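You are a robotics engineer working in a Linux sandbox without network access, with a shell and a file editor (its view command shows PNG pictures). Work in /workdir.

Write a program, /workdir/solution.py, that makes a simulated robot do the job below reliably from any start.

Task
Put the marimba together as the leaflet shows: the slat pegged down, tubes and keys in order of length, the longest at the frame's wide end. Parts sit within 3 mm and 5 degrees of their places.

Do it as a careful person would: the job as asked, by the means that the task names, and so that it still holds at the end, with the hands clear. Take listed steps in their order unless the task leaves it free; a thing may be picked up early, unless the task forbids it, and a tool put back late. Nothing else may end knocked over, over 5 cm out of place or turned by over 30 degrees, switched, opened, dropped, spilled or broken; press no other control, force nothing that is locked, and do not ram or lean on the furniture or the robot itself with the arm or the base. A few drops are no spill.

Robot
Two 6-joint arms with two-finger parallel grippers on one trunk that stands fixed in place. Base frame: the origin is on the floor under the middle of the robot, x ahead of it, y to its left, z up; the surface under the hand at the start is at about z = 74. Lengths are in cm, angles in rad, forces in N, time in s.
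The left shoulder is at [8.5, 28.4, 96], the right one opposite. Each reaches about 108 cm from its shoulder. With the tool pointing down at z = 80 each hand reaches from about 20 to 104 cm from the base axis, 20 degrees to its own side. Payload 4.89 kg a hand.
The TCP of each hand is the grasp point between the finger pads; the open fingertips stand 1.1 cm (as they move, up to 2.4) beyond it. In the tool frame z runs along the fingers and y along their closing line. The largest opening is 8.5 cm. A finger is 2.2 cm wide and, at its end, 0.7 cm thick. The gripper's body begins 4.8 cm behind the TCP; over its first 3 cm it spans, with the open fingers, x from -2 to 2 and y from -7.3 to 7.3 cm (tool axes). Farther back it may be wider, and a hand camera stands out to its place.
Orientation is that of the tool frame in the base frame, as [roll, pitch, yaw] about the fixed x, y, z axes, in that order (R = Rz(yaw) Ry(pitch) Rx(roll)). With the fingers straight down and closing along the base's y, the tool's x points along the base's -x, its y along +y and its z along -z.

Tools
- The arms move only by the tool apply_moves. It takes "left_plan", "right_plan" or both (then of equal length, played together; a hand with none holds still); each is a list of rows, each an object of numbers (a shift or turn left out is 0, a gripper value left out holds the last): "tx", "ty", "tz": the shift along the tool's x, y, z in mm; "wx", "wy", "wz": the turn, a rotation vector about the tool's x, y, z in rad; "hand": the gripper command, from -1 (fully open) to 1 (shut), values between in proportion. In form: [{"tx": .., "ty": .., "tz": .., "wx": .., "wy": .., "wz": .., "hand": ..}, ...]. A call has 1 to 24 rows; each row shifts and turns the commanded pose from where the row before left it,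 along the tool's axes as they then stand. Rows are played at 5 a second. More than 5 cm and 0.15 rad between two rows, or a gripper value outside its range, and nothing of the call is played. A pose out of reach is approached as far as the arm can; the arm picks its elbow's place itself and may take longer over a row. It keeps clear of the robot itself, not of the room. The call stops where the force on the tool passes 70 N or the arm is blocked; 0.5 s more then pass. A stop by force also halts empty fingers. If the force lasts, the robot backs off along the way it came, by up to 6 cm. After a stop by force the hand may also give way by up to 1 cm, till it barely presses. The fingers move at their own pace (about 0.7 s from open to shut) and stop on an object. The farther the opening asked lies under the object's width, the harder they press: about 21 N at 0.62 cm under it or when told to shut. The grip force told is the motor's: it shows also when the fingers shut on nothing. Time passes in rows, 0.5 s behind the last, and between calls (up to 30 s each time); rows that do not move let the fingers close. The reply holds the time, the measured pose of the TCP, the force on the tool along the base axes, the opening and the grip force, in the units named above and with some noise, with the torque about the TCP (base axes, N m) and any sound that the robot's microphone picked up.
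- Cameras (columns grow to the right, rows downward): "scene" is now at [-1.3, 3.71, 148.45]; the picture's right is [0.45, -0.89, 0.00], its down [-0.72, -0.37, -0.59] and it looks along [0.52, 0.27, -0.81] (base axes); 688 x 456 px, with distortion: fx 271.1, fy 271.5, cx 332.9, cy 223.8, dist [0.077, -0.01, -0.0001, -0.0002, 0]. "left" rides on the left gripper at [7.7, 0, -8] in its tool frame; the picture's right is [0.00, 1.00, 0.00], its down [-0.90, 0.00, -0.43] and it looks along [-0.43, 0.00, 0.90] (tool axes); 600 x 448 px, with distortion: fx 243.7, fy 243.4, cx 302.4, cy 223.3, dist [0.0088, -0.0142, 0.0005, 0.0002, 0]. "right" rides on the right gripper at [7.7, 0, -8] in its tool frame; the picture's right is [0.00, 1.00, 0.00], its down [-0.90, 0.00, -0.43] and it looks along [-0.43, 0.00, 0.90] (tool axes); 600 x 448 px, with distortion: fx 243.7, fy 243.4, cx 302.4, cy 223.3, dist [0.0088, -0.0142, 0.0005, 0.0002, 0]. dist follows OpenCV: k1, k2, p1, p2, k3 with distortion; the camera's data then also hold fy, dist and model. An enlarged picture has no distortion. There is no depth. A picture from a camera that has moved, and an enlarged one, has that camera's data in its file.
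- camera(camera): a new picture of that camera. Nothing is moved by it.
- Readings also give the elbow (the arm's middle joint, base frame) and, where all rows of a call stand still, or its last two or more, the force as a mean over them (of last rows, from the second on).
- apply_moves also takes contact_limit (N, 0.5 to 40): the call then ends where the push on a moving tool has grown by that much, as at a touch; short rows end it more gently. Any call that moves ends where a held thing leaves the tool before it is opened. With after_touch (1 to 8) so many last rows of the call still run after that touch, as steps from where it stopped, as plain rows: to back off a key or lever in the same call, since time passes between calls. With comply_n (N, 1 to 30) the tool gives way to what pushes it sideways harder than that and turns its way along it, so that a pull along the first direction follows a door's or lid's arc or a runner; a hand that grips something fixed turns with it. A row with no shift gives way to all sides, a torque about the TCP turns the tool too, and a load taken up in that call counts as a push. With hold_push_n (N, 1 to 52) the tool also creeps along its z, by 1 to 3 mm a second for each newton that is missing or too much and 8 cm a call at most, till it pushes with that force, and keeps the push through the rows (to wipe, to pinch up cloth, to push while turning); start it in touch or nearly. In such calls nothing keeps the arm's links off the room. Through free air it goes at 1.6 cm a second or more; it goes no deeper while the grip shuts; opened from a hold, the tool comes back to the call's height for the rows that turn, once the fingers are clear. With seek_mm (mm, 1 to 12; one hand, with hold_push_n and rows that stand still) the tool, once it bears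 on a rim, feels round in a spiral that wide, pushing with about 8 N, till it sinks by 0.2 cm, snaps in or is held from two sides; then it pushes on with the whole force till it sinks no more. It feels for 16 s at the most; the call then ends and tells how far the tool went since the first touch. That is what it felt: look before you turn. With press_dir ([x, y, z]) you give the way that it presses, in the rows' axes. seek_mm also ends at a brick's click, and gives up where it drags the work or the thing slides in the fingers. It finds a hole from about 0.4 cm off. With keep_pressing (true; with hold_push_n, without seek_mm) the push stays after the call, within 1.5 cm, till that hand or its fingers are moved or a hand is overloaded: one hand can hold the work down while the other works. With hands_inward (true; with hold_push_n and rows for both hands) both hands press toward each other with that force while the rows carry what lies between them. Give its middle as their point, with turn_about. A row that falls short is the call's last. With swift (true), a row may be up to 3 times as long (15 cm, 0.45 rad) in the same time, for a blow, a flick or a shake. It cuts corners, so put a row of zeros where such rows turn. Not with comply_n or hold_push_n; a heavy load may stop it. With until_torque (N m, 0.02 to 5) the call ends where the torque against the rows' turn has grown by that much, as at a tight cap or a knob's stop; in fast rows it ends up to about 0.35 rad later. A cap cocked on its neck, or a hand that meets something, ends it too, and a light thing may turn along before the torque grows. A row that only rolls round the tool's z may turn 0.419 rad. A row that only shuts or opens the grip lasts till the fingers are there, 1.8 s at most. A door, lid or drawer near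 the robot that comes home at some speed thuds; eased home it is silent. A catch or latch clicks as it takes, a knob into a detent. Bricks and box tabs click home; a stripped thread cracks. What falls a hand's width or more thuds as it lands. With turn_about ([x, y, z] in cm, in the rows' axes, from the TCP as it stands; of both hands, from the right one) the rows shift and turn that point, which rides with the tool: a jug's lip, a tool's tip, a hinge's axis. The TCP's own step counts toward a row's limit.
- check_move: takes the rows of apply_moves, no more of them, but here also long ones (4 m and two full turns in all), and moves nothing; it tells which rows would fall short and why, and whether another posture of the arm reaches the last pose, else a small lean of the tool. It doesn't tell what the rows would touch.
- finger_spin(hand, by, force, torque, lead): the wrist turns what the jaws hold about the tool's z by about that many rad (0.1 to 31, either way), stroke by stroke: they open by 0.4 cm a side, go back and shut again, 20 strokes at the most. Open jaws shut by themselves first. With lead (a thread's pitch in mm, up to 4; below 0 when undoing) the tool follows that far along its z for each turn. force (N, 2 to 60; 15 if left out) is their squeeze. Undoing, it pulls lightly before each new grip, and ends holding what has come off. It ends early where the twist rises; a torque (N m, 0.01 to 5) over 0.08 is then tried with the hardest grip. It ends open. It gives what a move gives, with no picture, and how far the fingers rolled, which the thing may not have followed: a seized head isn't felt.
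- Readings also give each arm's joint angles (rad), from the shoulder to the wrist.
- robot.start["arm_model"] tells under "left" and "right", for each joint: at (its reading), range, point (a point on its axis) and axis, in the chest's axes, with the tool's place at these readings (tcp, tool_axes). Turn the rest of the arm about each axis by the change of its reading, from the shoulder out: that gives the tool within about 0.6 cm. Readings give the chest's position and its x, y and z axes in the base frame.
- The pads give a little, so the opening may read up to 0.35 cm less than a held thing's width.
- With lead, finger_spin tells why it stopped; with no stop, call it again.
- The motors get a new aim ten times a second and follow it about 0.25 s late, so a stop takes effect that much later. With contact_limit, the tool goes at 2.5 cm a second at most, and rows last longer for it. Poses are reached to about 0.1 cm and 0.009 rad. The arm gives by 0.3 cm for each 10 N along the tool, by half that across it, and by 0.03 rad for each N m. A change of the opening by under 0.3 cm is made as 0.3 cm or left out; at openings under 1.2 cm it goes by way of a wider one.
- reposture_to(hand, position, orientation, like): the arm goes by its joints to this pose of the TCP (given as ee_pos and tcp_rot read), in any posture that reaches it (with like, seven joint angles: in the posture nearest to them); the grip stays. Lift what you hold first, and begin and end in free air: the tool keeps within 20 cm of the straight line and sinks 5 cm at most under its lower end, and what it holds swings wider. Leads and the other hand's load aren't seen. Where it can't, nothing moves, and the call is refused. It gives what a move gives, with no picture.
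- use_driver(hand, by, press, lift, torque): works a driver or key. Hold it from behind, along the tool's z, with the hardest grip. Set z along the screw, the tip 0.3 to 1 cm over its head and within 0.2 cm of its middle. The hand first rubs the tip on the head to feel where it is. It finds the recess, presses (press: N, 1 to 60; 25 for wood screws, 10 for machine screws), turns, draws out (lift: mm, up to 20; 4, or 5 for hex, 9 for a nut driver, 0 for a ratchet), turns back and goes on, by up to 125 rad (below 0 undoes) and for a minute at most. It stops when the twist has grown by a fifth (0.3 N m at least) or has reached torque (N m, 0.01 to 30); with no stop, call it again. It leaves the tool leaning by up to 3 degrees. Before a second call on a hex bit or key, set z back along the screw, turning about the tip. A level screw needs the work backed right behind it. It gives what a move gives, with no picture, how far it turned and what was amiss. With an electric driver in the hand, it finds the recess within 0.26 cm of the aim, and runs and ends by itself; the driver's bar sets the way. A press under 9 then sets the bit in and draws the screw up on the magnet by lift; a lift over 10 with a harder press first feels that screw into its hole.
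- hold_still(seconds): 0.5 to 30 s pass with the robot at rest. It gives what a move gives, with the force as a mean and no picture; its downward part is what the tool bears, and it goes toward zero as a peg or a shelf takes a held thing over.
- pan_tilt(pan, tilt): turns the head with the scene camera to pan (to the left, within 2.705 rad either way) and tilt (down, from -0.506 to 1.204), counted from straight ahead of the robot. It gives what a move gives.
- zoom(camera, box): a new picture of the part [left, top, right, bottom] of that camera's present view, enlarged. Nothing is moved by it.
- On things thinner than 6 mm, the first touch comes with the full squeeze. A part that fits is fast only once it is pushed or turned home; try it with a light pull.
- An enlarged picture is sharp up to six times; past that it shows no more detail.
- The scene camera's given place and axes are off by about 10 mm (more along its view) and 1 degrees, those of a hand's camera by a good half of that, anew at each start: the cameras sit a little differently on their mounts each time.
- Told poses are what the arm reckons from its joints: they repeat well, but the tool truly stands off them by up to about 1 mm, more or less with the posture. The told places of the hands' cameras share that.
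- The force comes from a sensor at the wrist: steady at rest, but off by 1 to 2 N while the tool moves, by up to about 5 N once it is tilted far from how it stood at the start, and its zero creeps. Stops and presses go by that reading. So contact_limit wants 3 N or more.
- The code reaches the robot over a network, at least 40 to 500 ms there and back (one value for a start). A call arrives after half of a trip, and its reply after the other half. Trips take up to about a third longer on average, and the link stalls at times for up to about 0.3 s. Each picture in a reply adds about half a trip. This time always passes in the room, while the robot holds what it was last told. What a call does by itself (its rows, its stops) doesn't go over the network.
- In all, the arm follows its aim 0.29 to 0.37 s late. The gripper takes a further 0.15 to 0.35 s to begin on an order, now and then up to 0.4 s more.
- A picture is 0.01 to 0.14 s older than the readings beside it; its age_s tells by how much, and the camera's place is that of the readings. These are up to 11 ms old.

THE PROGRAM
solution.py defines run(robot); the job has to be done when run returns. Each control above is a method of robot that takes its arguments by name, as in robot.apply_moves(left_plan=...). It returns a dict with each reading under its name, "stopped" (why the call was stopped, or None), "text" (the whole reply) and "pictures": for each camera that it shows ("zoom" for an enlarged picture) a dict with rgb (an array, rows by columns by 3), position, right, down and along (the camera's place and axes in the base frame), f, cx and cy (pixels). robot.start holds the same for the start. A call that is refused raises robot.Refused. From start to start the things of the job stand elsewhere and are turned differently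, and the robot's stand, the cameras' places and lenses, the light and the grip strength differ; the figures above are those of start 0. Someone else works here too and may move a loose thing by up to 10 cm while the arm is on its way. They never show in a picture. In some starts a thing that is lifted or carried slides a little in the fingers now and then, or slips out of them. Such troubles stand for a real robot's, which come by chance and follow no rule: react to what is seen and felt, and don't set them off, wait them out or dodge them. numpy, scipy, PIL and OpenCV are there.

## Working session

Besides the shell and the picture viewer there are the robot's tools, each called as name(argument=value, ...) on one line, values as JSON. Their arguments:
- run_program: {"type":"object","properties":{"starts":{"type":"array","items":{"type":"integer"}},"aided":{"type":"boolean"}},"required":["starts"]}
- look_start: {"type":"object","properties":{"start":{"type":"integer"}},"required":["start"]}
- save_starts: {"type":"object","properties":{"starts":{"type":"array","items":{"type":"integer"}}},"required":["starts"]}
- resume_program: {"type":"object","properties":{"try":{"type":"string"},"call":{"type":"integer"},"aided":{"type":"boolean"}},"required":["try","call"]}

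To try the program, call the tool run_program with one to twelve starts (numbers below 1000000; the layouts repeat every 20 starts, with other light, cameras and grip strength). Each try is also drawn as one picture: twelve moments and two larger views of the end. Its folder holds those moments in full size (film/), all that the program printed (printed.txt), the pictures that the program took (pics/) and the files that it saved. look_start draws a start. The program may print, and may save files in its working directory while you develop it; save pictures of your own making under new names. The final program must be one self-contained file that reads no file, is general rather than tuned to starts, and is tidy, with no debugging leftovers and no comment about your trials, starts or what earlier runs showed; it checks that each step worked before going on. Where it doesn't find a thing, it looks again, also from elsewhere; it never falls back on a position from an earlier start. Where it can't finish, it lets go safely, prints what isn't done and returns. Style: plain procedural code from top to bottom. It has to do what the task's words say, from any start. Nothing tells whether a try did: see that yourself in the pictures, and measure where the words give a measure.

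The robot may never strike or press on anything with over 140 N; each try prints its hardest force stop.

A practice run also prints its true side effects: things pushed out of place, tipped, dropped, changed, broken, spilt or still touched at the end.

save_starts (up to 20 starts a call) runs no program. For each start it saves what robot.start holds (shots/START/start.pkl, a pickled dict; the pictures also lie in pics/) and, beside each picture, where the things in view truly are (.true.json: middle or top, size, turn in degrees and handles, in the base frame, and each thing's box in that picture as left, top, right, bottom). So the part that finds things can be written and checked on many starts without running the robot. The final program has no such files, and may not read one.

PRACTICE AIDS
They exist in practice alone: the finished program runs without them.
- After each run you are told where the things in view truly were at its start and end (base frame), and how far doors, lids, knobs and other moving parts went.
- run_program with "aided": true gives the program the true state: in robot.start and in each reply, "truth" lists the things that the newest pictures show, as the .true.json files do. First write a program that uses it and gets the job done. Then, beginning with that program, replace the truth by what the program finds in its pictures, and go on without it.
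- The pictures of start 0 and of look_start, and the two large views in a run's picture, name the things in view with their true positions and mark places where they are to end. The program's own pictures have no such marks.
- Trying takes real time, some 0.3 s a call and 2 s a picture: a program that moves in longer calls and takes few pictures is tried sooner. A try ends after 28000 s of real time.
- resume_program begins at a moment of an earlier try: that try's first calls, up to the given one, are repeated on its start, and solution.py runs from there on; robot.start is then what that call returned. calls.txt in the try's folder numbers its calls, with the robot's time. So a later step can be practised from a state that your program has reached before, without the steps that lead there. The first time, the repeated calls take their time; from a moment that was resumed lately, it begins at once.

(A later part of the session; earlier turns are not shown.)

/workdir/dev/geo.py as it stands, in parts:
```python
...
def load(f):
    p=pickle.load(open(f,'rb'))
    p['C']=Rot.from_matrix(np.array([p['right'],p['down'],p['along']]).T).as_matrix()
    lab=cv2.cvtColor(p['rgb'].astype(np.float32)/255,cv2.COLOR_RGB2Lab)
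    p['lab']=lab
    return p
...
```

View /workdir/runs/033_start4328/film.png

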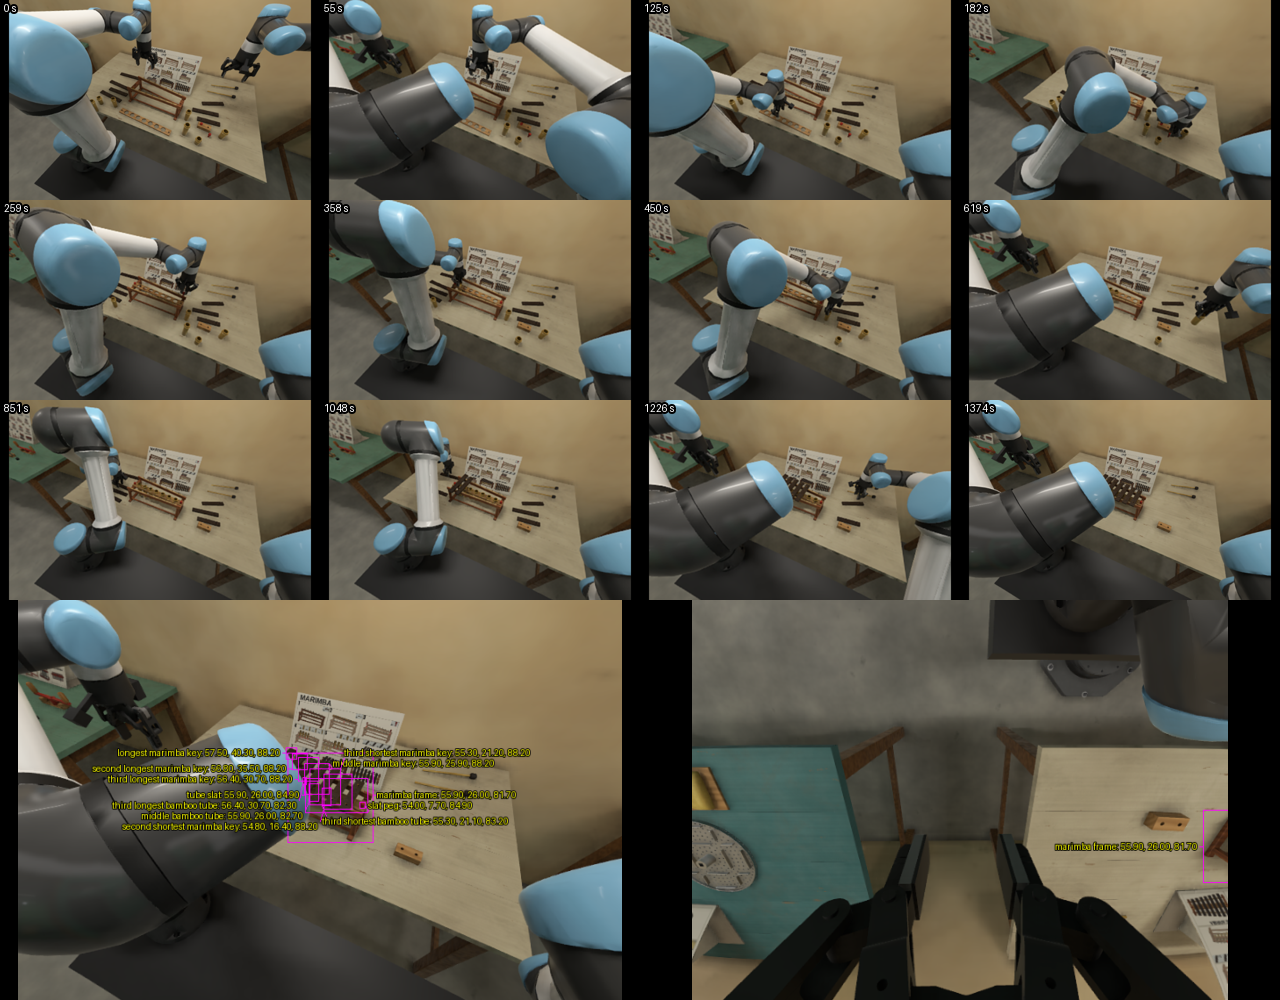

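```bash
cd /workdir; grep -n "^def " solution.py | sed -n '95,200p'; sed -n '/^def pick_up/,$p' solution.py
```

```text
1102:def the_frame():
1106:def loose_things():
1111:def forget(*things):
1115:def calibrate(hand, gaze):
1132:def survey(gaze):
1160:def search(kinds, near):
1177:def drop_moved_things(view, target=None):
1199:def table_is_as_known(view, target):
1208:def frame_is_as_known(view):
1224:def holding():
1229:def locate_load(view):
1255:def holds(thing):
1282:def stances(kind, pose, hold, points, margins):
1301:def note_failure(hand, tool):
1305:def distrust(hand, tool):
1312:def best_stance(hand, found, pose, points, other_end=None):
1329:def where(place):
1333:def plan_move(thing, place, ignored=()):
1353:def free_spots(thing):
1382:def plan_detour(thing, place):
1399:def strokes(thing, points):
1416:def plan_sweep(thing):
1442:def pick_up(plan):
1479:def lift_load(hand):
1489:def entry_depth(thing, place):
1497:def guide_points(thing):
1503:def misfit(thing, goal):
1511:def height_above(goal):
1515:def hover(goal, height):
1532:def lower(goal, height, step, limit):
1540:def ease_down(goal, height, step, limit, free_force):
1555:def slat_hole(view, goal):
1569:def learn_from_touch(goal, height):
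1579:def feed_peg(goal, offset):
1597:def feed_tube(goal, entry):
1608:def feed_bar(goal, entry):
1617:def bring_home(place, spin):
1652:def let_go(opening):
1660:def put_down(place):
1683:def press_peg(hand, peg, goal):
1702:def check_seat(thing, place, view):
1717:def stands_proud(thing, goal):
1724:def finish_step(hand, thing, step):
1736:def carry_out(plan):
1748:def empty_hand():
1769:def sweep(hand, start, end):
1781:def steps():
1794:def rider_at(step):
1801:def open_steps():
1805:def attempt(step):
1828:def inspect(kind):
1840:def assemble():
1852:def set_up(robot):
1873:def run(robot):
def pick_up(plan):
    """Come down on the thing, looking twice on the way, and grip it. True if the fingers closed on it."""
    hand, thing = plan["hand"], plan["thing"]
    give_room(hand)
    if not travel(hand, raised(thing["pose"] @ plan["grip"], 8), plan["opening"]):
        note_failure(hand, thing["pose"] @ plan["grip"])
        return False
    for last in (False, True):
        if not table_is_as_known(look(hand), thing):
            return False
        grip = thing["pose"] @ plan["grip"]
        height = 0 if last else skin_of(thing)[:, 2].max() + 1 - lowest_point(grip, plan["opening"])
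        above = raised(grip, state["aim"][hand][2, 3] - grip[2, 3])
        slide(hand, above)
        if last:
            settle_at(hand, above, np.zeros((1, 3)), 0.1)
        down = raised(state["aim"][hand], min(height, 8) + grip[2, 3] - state["tool"][hand][2, 3])
        stopped = slide(hand, down, 0.3 if last else 0.5, contact_limit=6)
        if (stopped or last) and state["tool"][hand][2, 3] > grip[2, 3] + 0.25:
            note_failure(hand, grip)
            slide(hand, raised(state["aim"][hand], 8))
            table_is_as_known(look(hand), thing)
            return False
    if stopped:
        slide(hand, raised(state["aim"][hand], 0.3))
    miss = (inverse(state["tool"][hand]) @ grip)[:3, 3]
    set_opening(hand, 0)
    if not -0.45 < state["opening"][hand] - WIDTH[thing["kind"]] < 0.7:
        note_failure(hand, grip)
        set_opening(hand, plan["opening"])
        slide(hand, raised(state["aim"][hand], 8))
        return False
    state["load"] = {"hand": hand, "thing": thing, "hold": shift(miss[0], 0, miss[2]) @ plan["hold"],
                     "short": plan["short"], "from": {"spot": thing["pose"]}}
    return True


def lift_load(hand):
    """Raise the held thing to the carrying height and see how it hangs, so that it catches on nothing."""
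    slide(hand, raised(state["aim"][hand], 3), 0.8)
    if holding():
        aim = state["aim"][hand]
        slide(hand, raised(aim, max(CLEAR_LEVEL - underside(hand, aim), 0)), 2.5)
    if holding():
        locate_load(look(hand))


def entry_depth(thing, place):
    """How far above its seat a thing begins to engage."""
    if "spot" in place:
        return 0
    return {"slat": 0, "peg": PEG_SHAFT, "tube": tube_length(thing["rank"]) - TUBE_NECK,
            "key": PIN_TOP - FELT_TOP}[thing["kind"]]


def guide_points(thing):
    """The points of a thing that have to meet the frame's holes or pins."""
    x = {"slat": PEG_HOLE, "key": rail_offset(station(thing["rank"]))}.get(thing["kind"], 0)
    return np.array([(-x, 0, 0), (x, 0, 0)], float)


def misfit(thing, goal):
    """How far a thing is from a pose: sideways, upward, and in lean."""
    local = inverse(goal) @ thing["pose"]
    points = guide_points(thing)
    apart = min((carry(local, points) - points[::way] for way in (1, -1)), key=np.linalg.norm)
    return np.linalg.norm(apart[:, :2], axis=1).max(), apart[:, 2].max(), np.arccos(min(local[2, 2], 1))


def height_above(goal):
    return state["load"]["thing"]["pose"][2, 3] - goal[2, 3]


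def hover(goal, height):
    """Bring the held thing exactly above a pose."""
    load = state["load"]
    pose = raised(goal, height)
    tool = pose @ inverse(load["hold"])
    aim = state["aim"][load["hand"]]
    drop = aim[2, 3] - tool[2, 3]
    if drop > 1:
        stopped = slide(load["hand"], raised(tool, drop)) or slide(load["hand"], tool, 0.5, contact_limit=6)
    else:
        stopped = (drop < -0.3 and slide(load["hand"], raised(aim, -drop), 0.8)) or slide(load["hand"], tool, 1.0)
    if stopped:
        return False
    settle_at(load["hand"], tool, carry(pose, guide_points(load["thing"])) - tool[:3, 3], 0.045)
    return holding()


def lower(goal, height, step, limit):
    """Go straight down till the held thing is that high above a pose. False if it meets something first."""
    hand = state["load"]["hand"]
    drop = height_above(goal) - height
    stopped = drop > 0.05 and slide(hand, raised(state["aim"][hand], -drop), step, contact_limit=limit)
    return not stopped


def ease_down(goal, height, step, limit, free_force):
    """Lower the held thing in its hole; where it catches, give way to the hole's sideways push."""
    hand = state["load"]["hand"]
    for _ in range(4):
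        if lower(goal, height, step, limit) or height_above(goal) < height + 0.25:
            return True
        pause(0.6)
        push = (state["force"][hand] - free_force)[:2]
        if np.linalg.norm(push) < 0.3 or not holding():
            break
        slide(hand, shift(*0.09 * unit(push), 0.15) @ state["aim"][hand])
        step = 0.15
    return False


def slat_hole(view, goal):
    """The goal, shifted by as much as the slat lies off its own place there."""
    slat = things_of("slat")[0]
    for widths in ((5, 3, 1.5), (24, 16, 10, 5, 3, 1.5)):
        fit([slat], [view], [(0.3, 0.3, 0.02, 0, 0.001, 0.015)], widths, [slat["pose"]])
        if support(slat, [view])[0] > 0.6:
            break
    slat["seat"] = inverse(the_frame()["pose"]) @ slat["pose"]
    x = (inverse(the_frame()["pose"]) @ goal)[0, 3]
    hole = carry(slat["pose"], (x * np.sign(slat["seat"][0, 0]), 0, 0))
    offset = hole - carry(the_frame()["pose"], (x, 0, CROSSBAR_TOP))
    return shift(*offset[:2]) @ goal


def learn_from_touch(goal, height):
    """A touch tells how high the held thing is; the picture leaves that open along the line of sight."""
    load = state["load"]
    tool, error = state["tool"][load["hand"]], height - height_above(goal)
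    sight = load["thing"]["pose"][:3, 3] - carry(tool, CAMERA_IN_TOOL)
    if -0.5 < error < -0.08 or 0.25 < error < 0.5:
        load["thing"]["pose"] = shift(*sight * 0.8 * error / sight[2]) @ load["thing"]["pose"]
        load["hold"] = inverse(tool) @ load["thing"]["pose"]


def feed_peg(goal, offset):
    """Put the peg's tip into the slat, draw the slat over the crossbar's hole, and push the peg down."""
    load = state["load"]
    hand = load["hand"]
    free_force = state["force"][hand]
    if not lower(goal, PEG_SHAFT - 0.6, 0.1, 7) and height_above(goal) > PEG_SHAFT - 0.4:
        learn_from_touch(goal, PEG_SHAFT)
        if not ease_down(goal, PEG_SHAFT - 0.6, 0.1, 7, free_force):
            return False
    if np.linalg.norm(offset) > 0.05:
        slide(hand, shift(*offset) @ state["aim"][hand], 0.15)
    ease_down(goal, load["short"] - 0.1, 0.12, 8, free_force)
    if holding() and height_above(goal) > PEG_SHAFT - SLAT_THICK - 0.5:
        aim = state["aim"][hand]
        play(hand, [aim] * 4, hold_push_n=9, seek_mm=2, press_dir=(-aim[2, :3]).tolist())
    return height_above(goal) < PEG_SHAFT - SLAT_THICK - 0.3


def feed_tube(goal, entry):
    """Lower a tube through the slat till its collar rests on it."""
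    free_force = state["force"][state["load"]["hand"]]
    if not lower(goal, entry - 1.2, 0.12, 5) and height_above(goal) > entry - 0.25:
        learn_from_touch(goal, entry)
        return False
    if ease_down(goal, entry - 1.2, 0.12, 5, free_force) and ease_down(goal, 0.5, 0.45, 6, free_force):
        lower(goal, -0.15, 0.1, 3)
    return height_above(goal) < 0.8


def feed_bar(goal, entry):
    """Lower the slat onto the crossbars, or a key over its pins."""
    if entry and not lower(goal, entry - 0.8, 0.1, 3.5) and height_above(goal) > entry - 0.45:
        return False
    if lower(goal, 0.5, 0.2, 6):
        lower(goal, -0.15, 0.1, 3)
    return height_above(goal) < 0.8


def bring_home(place, spin):
    """From above the place, look, line up and lower the held thing. True once it sits there."""
    load = state["load"]
    hand, thing = load["hand"], load["thing"]
    kind, entry = thing["kind"], entry_depth(thing, place)
    tries = 0
    for _ in range(len(NUDGES)):
        view = look(hand)
        if not (holding() and locate_load(view)) or ("seat" in place and not frame_is_as_known(view)):
            return False
        goal = where(place) @ spin
        mouth = slat_hole(view, goal) if "seat" in place and kind not in BARS else goal
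        sideways, upward, _ = misfit(thing, goal)
        if upward < 0.3 and sideways < (0.07 + 0.03 * tries if kind == "slat" else 0.28):
            return True
        high = height_above(goal) > entry + 3 and "seat" in place
        if not hover(mouth @ shift(*NUDGES[tries * (kind != "slat")]), entry + 0.7):
            return False
        if high:
            continue
        if "spot" in place:
            lower(goal, -0.3, 0.1, 3)
            return True
        if kind == "peg":
            down = feed_peg(goal, (goal - mouth)[:3, 3])
        else:
            down = feed_tube(goal, entry) if kind == "tube" else feed_bar(goal, entry)
        tries += 1
        if down and kind not in BARS:
            return True
        if not down:
            slide(hand, raised(state["aim"][hand], entry + 0.8 - height_above(goal)), 0.8)
    return False


def let_go(opening):
    hand = state["load"]["hand"]
    state["load"] = None
    set_opening(hand, opening)
    play(hand, [raised(state["aim"][hand], height) for height in (0.4, 0.9, 1.5, 2.2, 3, 4.5, 6, 8, 8, 8)])
    return hand


def put_down(place):
    """Carry the held thing to a place and leave it there. False if it is not there in the end."""
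    load = state["load"]
    hand, thing = load["hand"], load["thing"]
    for _ in range(3):
        goal = where(place)
        points = obstacles(all_but(thing), goal[:3, 3], 40)
        found = stances(thing["kind"], raised(goal, load["short"]), load["hold"], points, (0.9,))
        cost, tool, opening = best_stance(hand, found, goal, points, state["aim"][hand])
        if np.isinf(cost) or not holding():
            return False
        spin = turn(z=heading(inverse(goal) @ tool @ load["hold"]))
        give_room(hand)
        arrived = travel(hand, raised(tool, max(CLEAR_LEVEL - underside(hand, tool), 0)))
        if arrived and bring_home(place, spin) and holding():
            thing["pose"] = raised(where(place) @ spin, max(height_above(where(place)), 0) * ("seat" in place))
            let_go(opening)
            return True
        if holding():
            note_failure(hand, tool)
    return False


def press_peg(hand, peg, goal):
    """Push a peg that stands proud down with the shut fingers."""
    hold = inverse(shift(z=PEG_LONG) @ DOWN @ shift(z=-fingertip(0)))
    points = obstacles(all_but(peg), goal[:3, 3], 40)
    found = stances("peg", goal, hold, points, (0,))
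    hand = min(HANDS, key=lambda other: best_stance(other, found, goal, points)[0] + (other != hand))
    tool = best_stance(hand, found, goal, points)[1]
    give_room(hand)
    if tool is not None and travel(hand, raised(tool, PEG_SHAFT), 0):
        slide(hand, raised(tool, -0.2), 0.2, contact_limit=5)
        for force in (12, 30, 48):
            if state["tool"][hand][2, 3] > tool[2, 3] + 0.05:
                play(hand, [state["aim"][hand]] * 8, hold_push_n=force)
        peg["pose"] = raised(goal, max(0, state["tool"][hand][2, 3] - tool[2, 3]))
        slide(hand, raised(tool, 7))
        set_opening(hand, 4)
    return hand


def check_seat(thing, place, view):
    """Fit a thing where it was put and count it as seated if the picture shows it in its place."""
    goal = where(place)
    leeway = (0.2, 0.2, 0.1, 0.01, 0.02, 0.02) if thing["kind"] in BARS else (0.05, 0.05, 0.2, 0.01, 0.01, 0)
    fit([thing], [view], [leeway], (7, 4, 2, 1.5), [thing["pose"] @ shift(z=entry_depth(thing, place))])
    share = support(thing, [view])[0]
    sideways, upward, tilt = misfit(thing, goal)
    highest = {"tube": 0.4, "key": 0.35}.get(thing["kind"], 0.25)
    seated = share > 0.5 and sideways < 0.3 and -0.6 < upward < highest and tilt < 0.07
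    thing["seat"] = inverse(the_frame()["pose"]) @ thing["pose"] if seated else None
    thing["leeway"] = LOOSE
    if share <= 0.5:
        forget(thing)


def stands_proud(thing, goal):
    """Whether a thing is a peg that is in its hole but not fully down."""
    sideways, upward, tilt = misfit(thing, goal)
    return (thing["kind"] == "peg" and any(thing is other for other in loose_things())
            and sideways < 0.3 and 0.2 < upward < PEG_SHAFT - SLAT_THICK and tilt < 0.15)


def finish_step(hand, thing, step):
    """Look whether a thing that has been let go sits in its place; a peg is pressed down if need be."""
    for _ in range(2):
        if stands_proud(thing, where(step)):
            hand = press_peg(hand, thing, where(step))
        view = look(hand)
        if frame_is_as_known(view):
            check_seat(thing, step, view)
        if not stands_proud(thing, where(step)):
            return


def carry_out(plan):
    """Make the planned move and see what came of it."""
    hand, thing, place = plan["hand"], plan["thing"], plan["place"]
    if not pick_up(plan):
        return
    lift_load(hand)
    if not put_down(place):
        empty_hand()
    elif "seat" in place:
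        finish_step(hand, thing, place)


def empty_hand():
    """Set the held thing down on the table; if it has slipped out, find where it went."""
    load = state["load"]
    hand, thing = load["hand"], load["thing"]
    load["short"] = 0
    places = free_spots(thing)[:12] + [load["from"]] if holding() else []
    for place in places:
        if holding() and put_down(place):
            return
    for place in places:
        x, y, _ = middle_of({**thing, "pose": place["spot"]}) - middle_of(thing)
        above = shift(x, y) @ state["aim"][hand]
        if holding() and np.isfinite(strain(hand, above)) and travel(hand, above):
            slide(hand, raised(above, TABLE - underside(hand, above)), 0.4, contact_limit=4)
            break
    where_lost = middle_of(thing)
    let_go(WIDTH[thing["kind"]] + 1)
    forget(thing)
    search([thing["kind"]], where_lost)


def sweep(hand, start, end):
    """Push a thing gently along the table with the shut fingers."""
    give_room(hand)
    if travel(hand, raised(start, 6), 0):
        slide(hand, start, 0.4, contact_limit=4)
        if state["tool"][hand][2, 3] < start[2, 3] + 0.3:
            slide(hand, end, 0.4, contact_limit=4)
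    slide(hand, raised(state["aim"][hand], 8))


# ---------------------------------------------------------------- the job

def steps():
    """The leaflet's steps in their order."""
    slat_top = CROSSBAR_TOP + SLAT_THICK
    rows = [("the slat", "slat", 0, 0, CROSSBAR_TOP)]
    rows += [(f"the peg at the {end} end", "peg", 0, side * PEG_HOLE, slat_top - PEG_SHAFT)
             for end, side in (("wide", -1), ("narrow", 1))]
    rows += [(f"tube {rank + 1}", "tube", rank, station(rank), slat_top + TUBE_NECK - tube_length(rank))
             for rank in range(7)]
    rows += [(f"key {rank + 1}", "key", rank, station(rank), FELT_TOP) for rank in range(7)]
    return [{"name": name, "kind": kind, "rank": rank, "seat": shift(x, 0, z) @ turn(z=np.pi / 2 * (kind == "key"))}
            for name, kind, rank, x, z in rows]


def rider_at(step):
    for rider in riders():
        if rider["kind"] == step["kind"] and abs(rider["seat"][0, 3] - step["seat"][0, 3]) < 1:
            return rider
    return None


def open_steps():
    return [step for step in steps() if rider_at(step) is None]


def attempt(step):
    """One try at a step, or at a move that prepares it."""
    def candidates():
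        return [thing for thing in loose_things() if (thing["kind"], thing["rank"]) == (step["kind"], step["rank"])]

    if not candidates():
        search([step["kind"]], state["centre"])
    if not candidates():
        raise Stuck(f"{step['name']} cannot be found")
    plans = [plan for thing in candidates() if (plan := plan_move(thing, step))]
    plans = plans or [plan for thing in candidates() if (plan := plan_detour(thing, step))]
    if plans:
        carry_out(min(plans, key=lambda plan: plan["cost"]))
    else:
        near = middle_of(candidates()[0])
        if stroke := plan_sweep(candidates()[0]):
            sweep(*stroke)
        else:
            state["doubted"] += candidates()
        forget(*candidates())
        search([step["kind"]], near)


def inspect(kind):
    """Look over the frame and check again all things of a kind that sit on it."""
    for _ in range(2):
        x, y = the_frame()["pose"][:2, 3]
        view = look_down_on(nearer_hand(y), x + 3, y, 30)
        if frame_is_as_known(view):
            for step in steps():
                if step["kind"] == kind and rider_at(step):
                    check_seat(rider_at(step), step, view)
            return


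def assemble():
    tries = {}
    while todo := open_steps():
        step = todo[0]
        tries[step["name"]] = tries.get(step["name"], 0) + 1
        if tries[step["name"]] > 14:
            raise Stuck(f"{step['name']} cannot be brought to its place")
        attempt(step)
        if all(other["kind"] != step["kind"] for other in open_steps()):
            inspect(step["kind"])


def set_up(robot):
    start = robot.start
    state.clear()
    state.update(robot=robot, things=[], failures=[], doubted=[], load=None, calibrated=set(), white={}, tool={},
                 opening={}, force={}, camera={}, shoulder={}, bias={hand: np.zeros(3) for hand in HANDS},
                 mount={hand: np.eye(4) for hand in HANDS}, bare=np.zeros(ground_grid(0).shape[:2], bool))
    take_readings(start)
    chest = shift(*start["chest position"])
    chest[:3, :3] = np.array(start["chest axes"], float).T
    for hand in HANDS:
        tool, told = state["tool"][hand], told_camera(start["pictures"][hand])
        state["camera"][hand] = inverse(tool) @ told
        state["camera"][hand][:3, 3] = CAMERA_IN_TOOL
        state["bias"][hand] = told[:3, 3] - carry(tool, CAMERA_IN_TOOL)
        state["shoulder"][hand] = carry(chest, start["arm_model"][hand]["point"][0])
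    take_readings(start)
    state["aim"] = dict(state["tool"])
    head = told_camera(start["pictures"]["scene"])
    state["centre"] = head[:3, 3] + head[:3, 2] * (TABLE - head[2, 3]) / head[2, 2]


def run(robot):
    set_up(robot)
    try:
        if not survey(state["centre"]):
            raise Stuck("the frame cannot be found")
        assemble()
    except (Stuck, robot.Refused) as trouble:
        print("Stopped:", trouble)
        if state["load"]:
            empty_hand()
    for hand in HANDS:
        park(hand)
    left_over = [step["name"] for step in open_steps()]
    print("Not done: " + ", ".join(left_over) if left_over else "The marimba is put together.")
```

```bash
cd /workdir; cat > dev/t20.py <<'E'
import glob,json,sys,numpy as np,os
for d in sorted(glob.glob('/workdir/runs/03[23]_*')):
    rows=[]
    for f in sorted(glob.glob(d+'/pics/*.json')):
        n=os.path.basename(f)
        if n.startswith('000'): continue
        j=json.load(open(f)); r,dn,a=map(np.array,(j['right'],j['down'],j['along']))
        x=-.9027*dn-.4304*a; z=-.4304*dn+.9027*a
        rows.append((n[:3],n[4],np.array(j['position'])-7.7*x+8*z))
    groups=[]
    for n,h,p in rows:
        if groups and groups[-1][-1][1]==h and np.linalg.norm(groups[-1][-1][2][:2]-p[:2])<1.8: groups[-1].append((n,h,p))
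        else: groups.append([(n,h,p)])
    k=[i for i,g in enumerate(groups) if len(g)>=2 and min(q[2][2] for q in g)<86][0]
    print(d[-4:],len(rows),'survey',sum(map(len,groups[:k])),'|',' '.join(f"{g[0][0]}:{len(g)}" if len(g)<3 or len(g)>4 else str(len(g)) for g in groups[k:]))
E
python3 dev/t20.py; ls runs/033_start3841/pics | sed -n '7,12p'
```

```text
3003 125 survey 14 | 3 4 085:1 3 3 3 3 157:1 3 3 3 3 3 3 3 3 3 3 3 3 3 3 402:1 3 3 3 3 3 3 3 3 3 527:1 3 3 3 3 3 3 616:1
3126 122 survey 14 | 3 056:5 084:1 3 3 3 3 151:1 3 3 3 3 3 3 3 3 3 3 3 3 3 3 374:1 3 3 3 3 3 3 3 3 3 3 3 3 3 3 614:1
3251 127 survey 14 | 3 4 078:1 3 3 3 3 161:1 3 3 3 3 3 3 3 270:9 3 3 3 3 3 3 450:1 3 3 3 3 3 3 3 3 3 3 3 3 3 3 687:1
3377 125 survey 14 | 3 4 080:1 3 3 3 3 160:1 3 3 3 3 3 3 3 3 3 3 3 3 3 389:1 3 3 432:1 3 3 3 3 3 3 3 3 3 3 3 3 3 3 655:1
3400 122 survey 14 | 3 060:5 088:1 3 3 3 3 171:1 3 3 3 3 3 3 3 3 3 3 3 3 3 3 458:1 3 3 3 3 3 3 3 3 3 3 3 3 3 3 660:1
3513 127 survey 14 | 3 061:5 098:1 3 3 3 3 164:1 3 3 3 3 3 4 3 3 3 3 3 3 3 3 410:1 3 3 3 3 3 3 3 3 3 3 3 3 605:2 621:1 623:1 3 3 651:1
3629 126 survey 14 | 3 4 085:1 3 3 3 3 163:1 3 4 3 3 3 3 3 3 3 3 3 3 3 404:1 3 3 440:1 3 3 3 3 3 3 3 3 3 3 3 3 3 3 649:1
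3735 121 survey 14 | 3 4 078:1 3 3 3 3 141:1 3 3 3 3 3 3 3 3 3 3 3 3 3 3 385:1 3 3 3 3 3 3 3 3 3 3 3 3 3 3 598:1
3841 133 survey 17 | 3 4 089:1 3 3 3 3 163:1 3 3 3 3 3 3 3 3 3 3 3 3 3 3 425:1 3 435:1 3 3 4 483:1 3 3 3 3 3 3 3 3 3 3 3 3 673:1
3958 123 survey 14 | 3 4 086:1 3 3 3 3 160:1 3 175:5 3 3 3 3 3 3 3 3 3 3 3 3 442:1 3 3 3 3 3 3 3 3 3 3 3 3 3 3 654:1
4016 121 survey 14 | 3 4 082:1 3 3 3 3 150:1 3 3 3 3 3 3 3 3 3 3 3 3 3 3 411:1 3 3 3 3 3 3 3 3 3 3 3 3 3 3 644:1
4114 122 survey 14 | 3 4 085:1 3 3 3 3 155:1 3 3 3 3 3 3 3 3 3 3 3 3 3 4 420:1 3 3 3 3 3 3 3 3 3 3 3 3 3 3 626:1
4205 122 survey 14 | 3 057:5 096:1 3 3 3 3 170:1 3 3 3 3 3 3 3 3 3 3 3 3 3 3 420:1 3 3 3 3 3 3 3 3 3 3 3 3 3 3 655:1
4328 130 survey 14 | 3 4 076:1 3 3 3 3 139:1 3 4 3 3 3 3 3 3 3 3 3 3 3 3 412:1 3 439:1 3 457:1 3 3 3 3 3 3 3 3 3 3 3 3 3 3 681:1
4407 122 survey 14 | 3 059:5 087:1 3 3 3 3 180:1 3 3 3 3 3 3 3 3 3 3 3 3 3 3 434:1 3 3 3 3 3 3 3 3 3 3 3 3 3 3 659:1
4512 130 survey 14 | 3 059:5 094:1 3 3 3 3 163:1 3 3 3 3 3 3 3 3 3 3 3 3 3 3 427:1 3 3 3 471:1 3 3 3 505:1 3 3 3 3 3 3 3 3 3 3 640:1
004_left.json
004_left.png
007_left.json
007_left.png
010_left.json
010_left.png
```

```bash
cd /workdir; cat > dev/t21.py <<'E'
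import glob,sys,os,cv2,numpy as np
rows=[]
for spec in sys.argv[2:]:
    s,c,b=spec.split(':'); d=glob.glob(f'/workdir/runs/03[23]_start{s}')[0]
    fs=sorted(glob.glob(d+'/pics/*.png')); i=[k for k,f in enumerate(fs) if os.path.basename(f)[:3]==c][0]-int(b)
    ims=[]
    for f in fs[i:i+6]:
        im=cv2.resize(cv2.imread(f),(320,239),interpolation=cv2.INTER_AREA)
        cv2.putText(im,s+' '+os.path.basename(f)[:5],(4,16),0,.55,(255,255,255),2); ims.append(im)
    while len(ims)<6: ims.append(0*ims[0])
    rows.append(np.hstack(ims))
cv2.imwrite('/workdir/pics/'+sys.argv[1],np.vstack(rows))
E
python3 dev/t21.py a.jpg 3003:527:3 3377:389:3 3629:404:3 3513:605:1; python3 dev/t21.py b.jpg 3841:425:3 3841:435:3 4328:412:3 4328:439:3 4512:471:3 4512:505:3
```

```text
(no output)
```

View /workdir/pics/a.jpg

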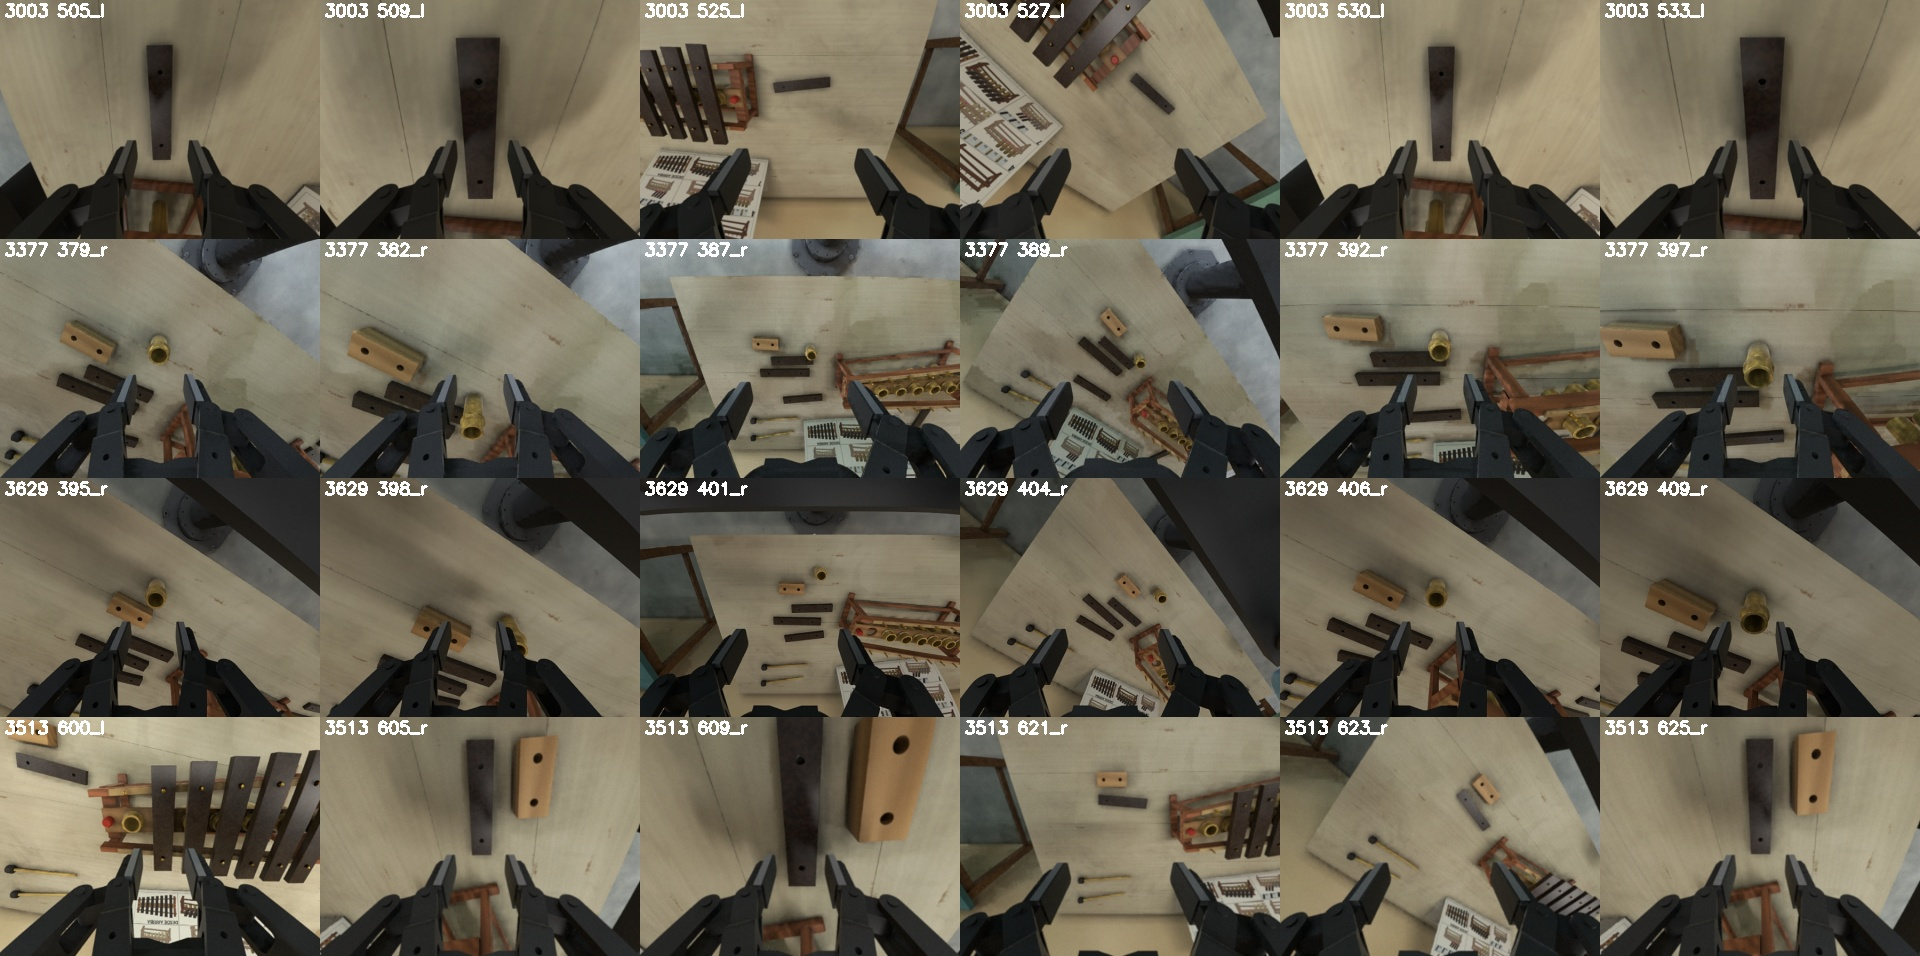

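View /workdir/pics/b.jpg

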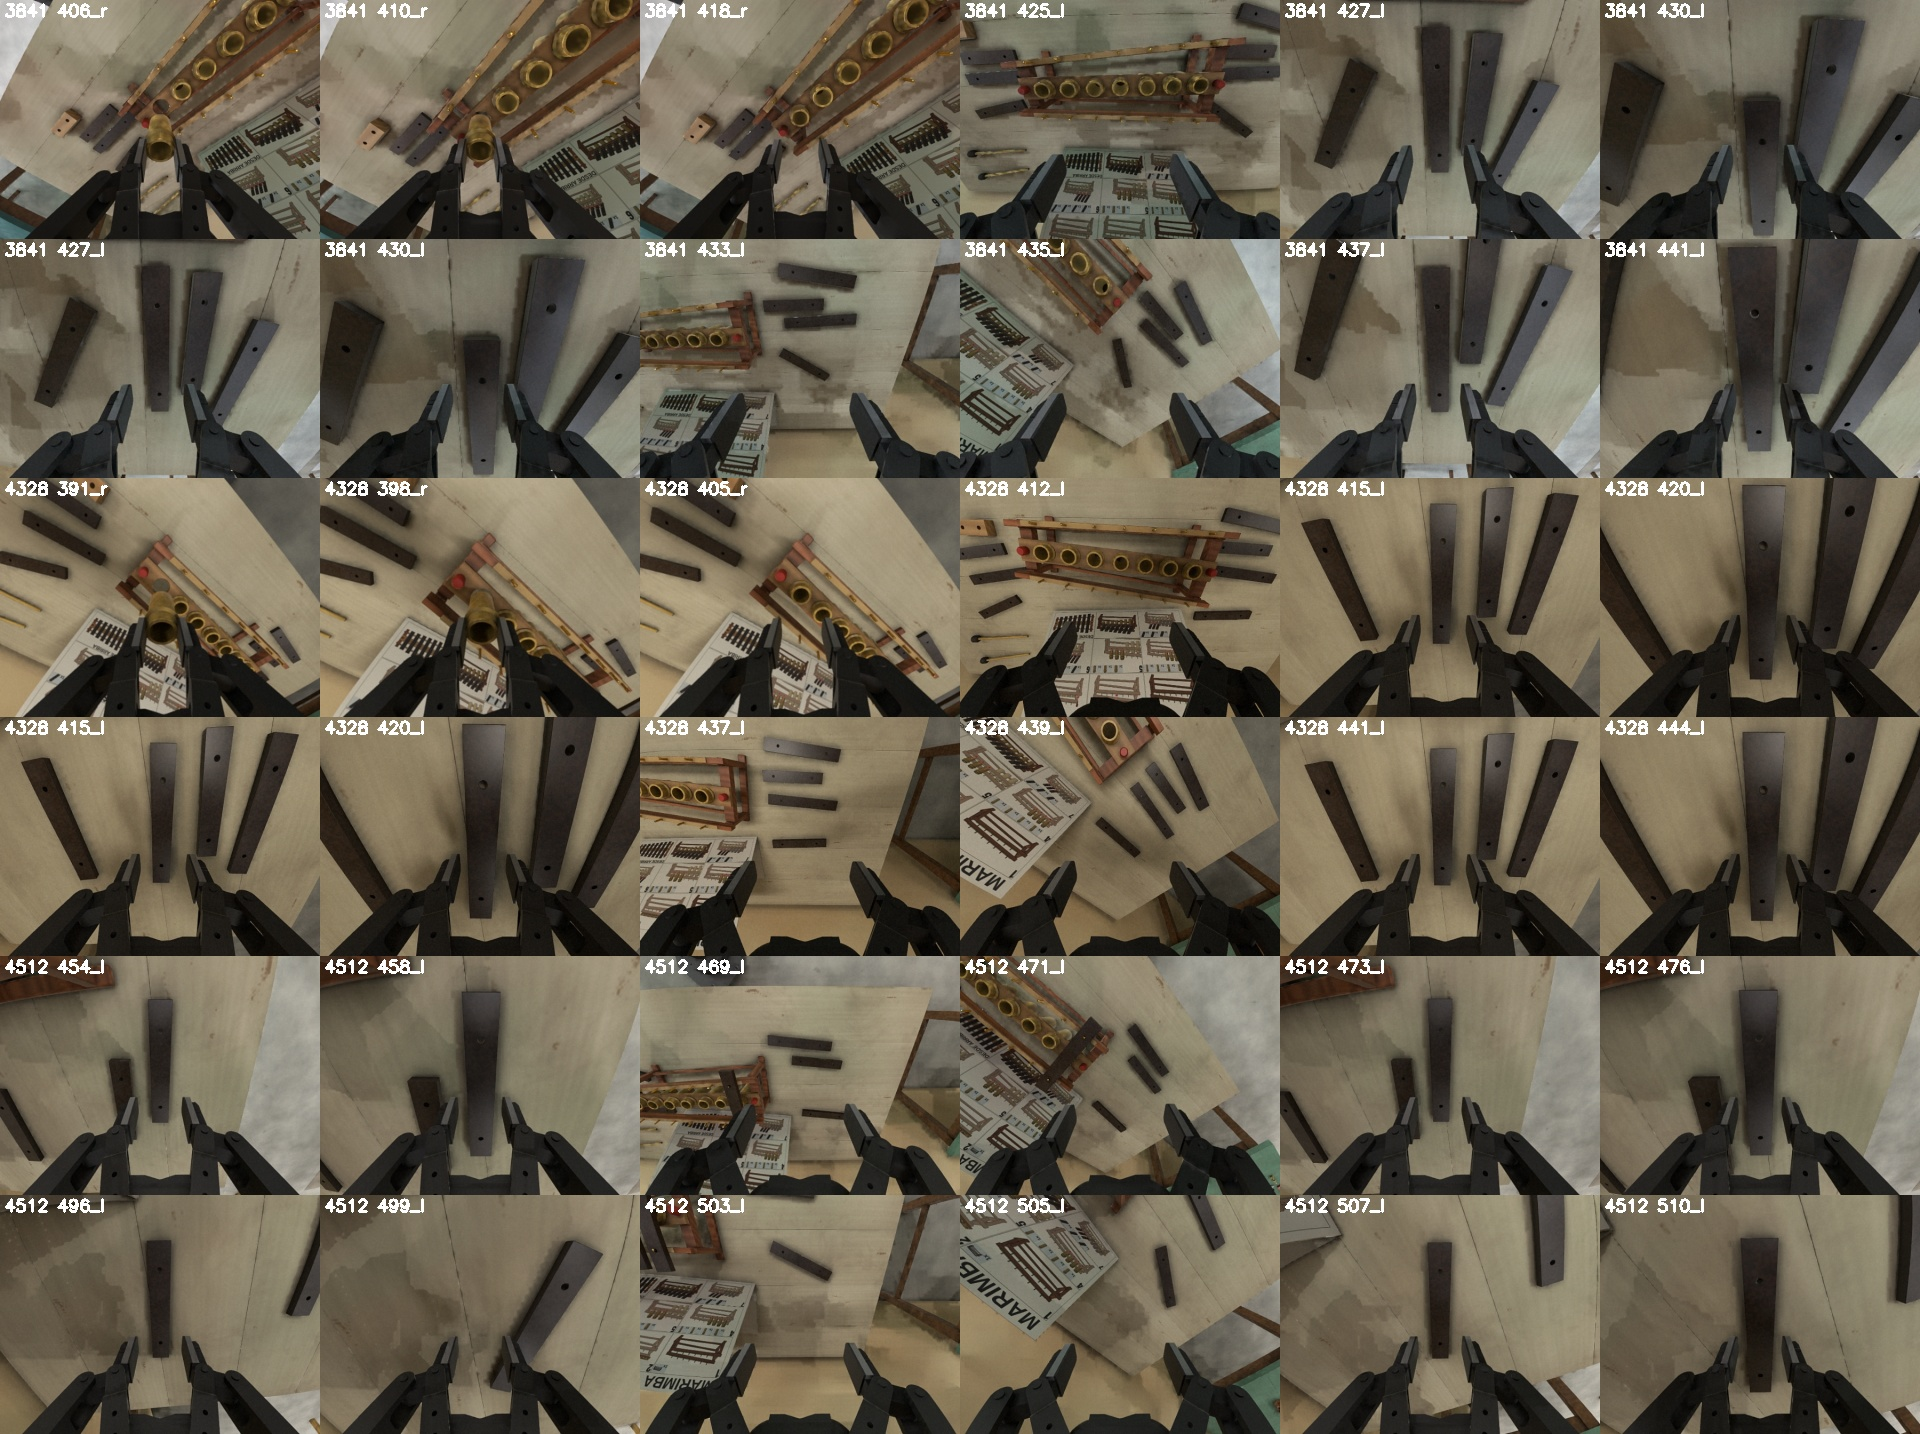

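```bash
cd /workdir; python3 dev/t21.py a.jpg 4328:457:3 3841:483:7 3841:483:2 3251:270:0 3251:270:-4
python3 - <<'E'
import glob,cv2,numpy as np
at={3003:402,3126:374,3251:450,3377:432,3400:458,3513:410,3629:440,3735:385,3841:425,3958:442,4016:411,4114:420,4205:420,4328:412,4407:434,4512:427}
ims=[]
for s,c in at.items():
    im=cv2.imread(glob.glob(f'runs/03[23]_start{s}/pics/{c}_*.png')[0])[40:290,65:535].copy()
    cv2.putText(im,str(s),(5,20),0,.7,(255,255,255),2); ims.append(im)
cv2.imwrite('pics/b.jpg',np.vstack([np.hstack(ims[i:i+4]) for i in range(0,16,4)]))
E
```

```text
(no output)
```

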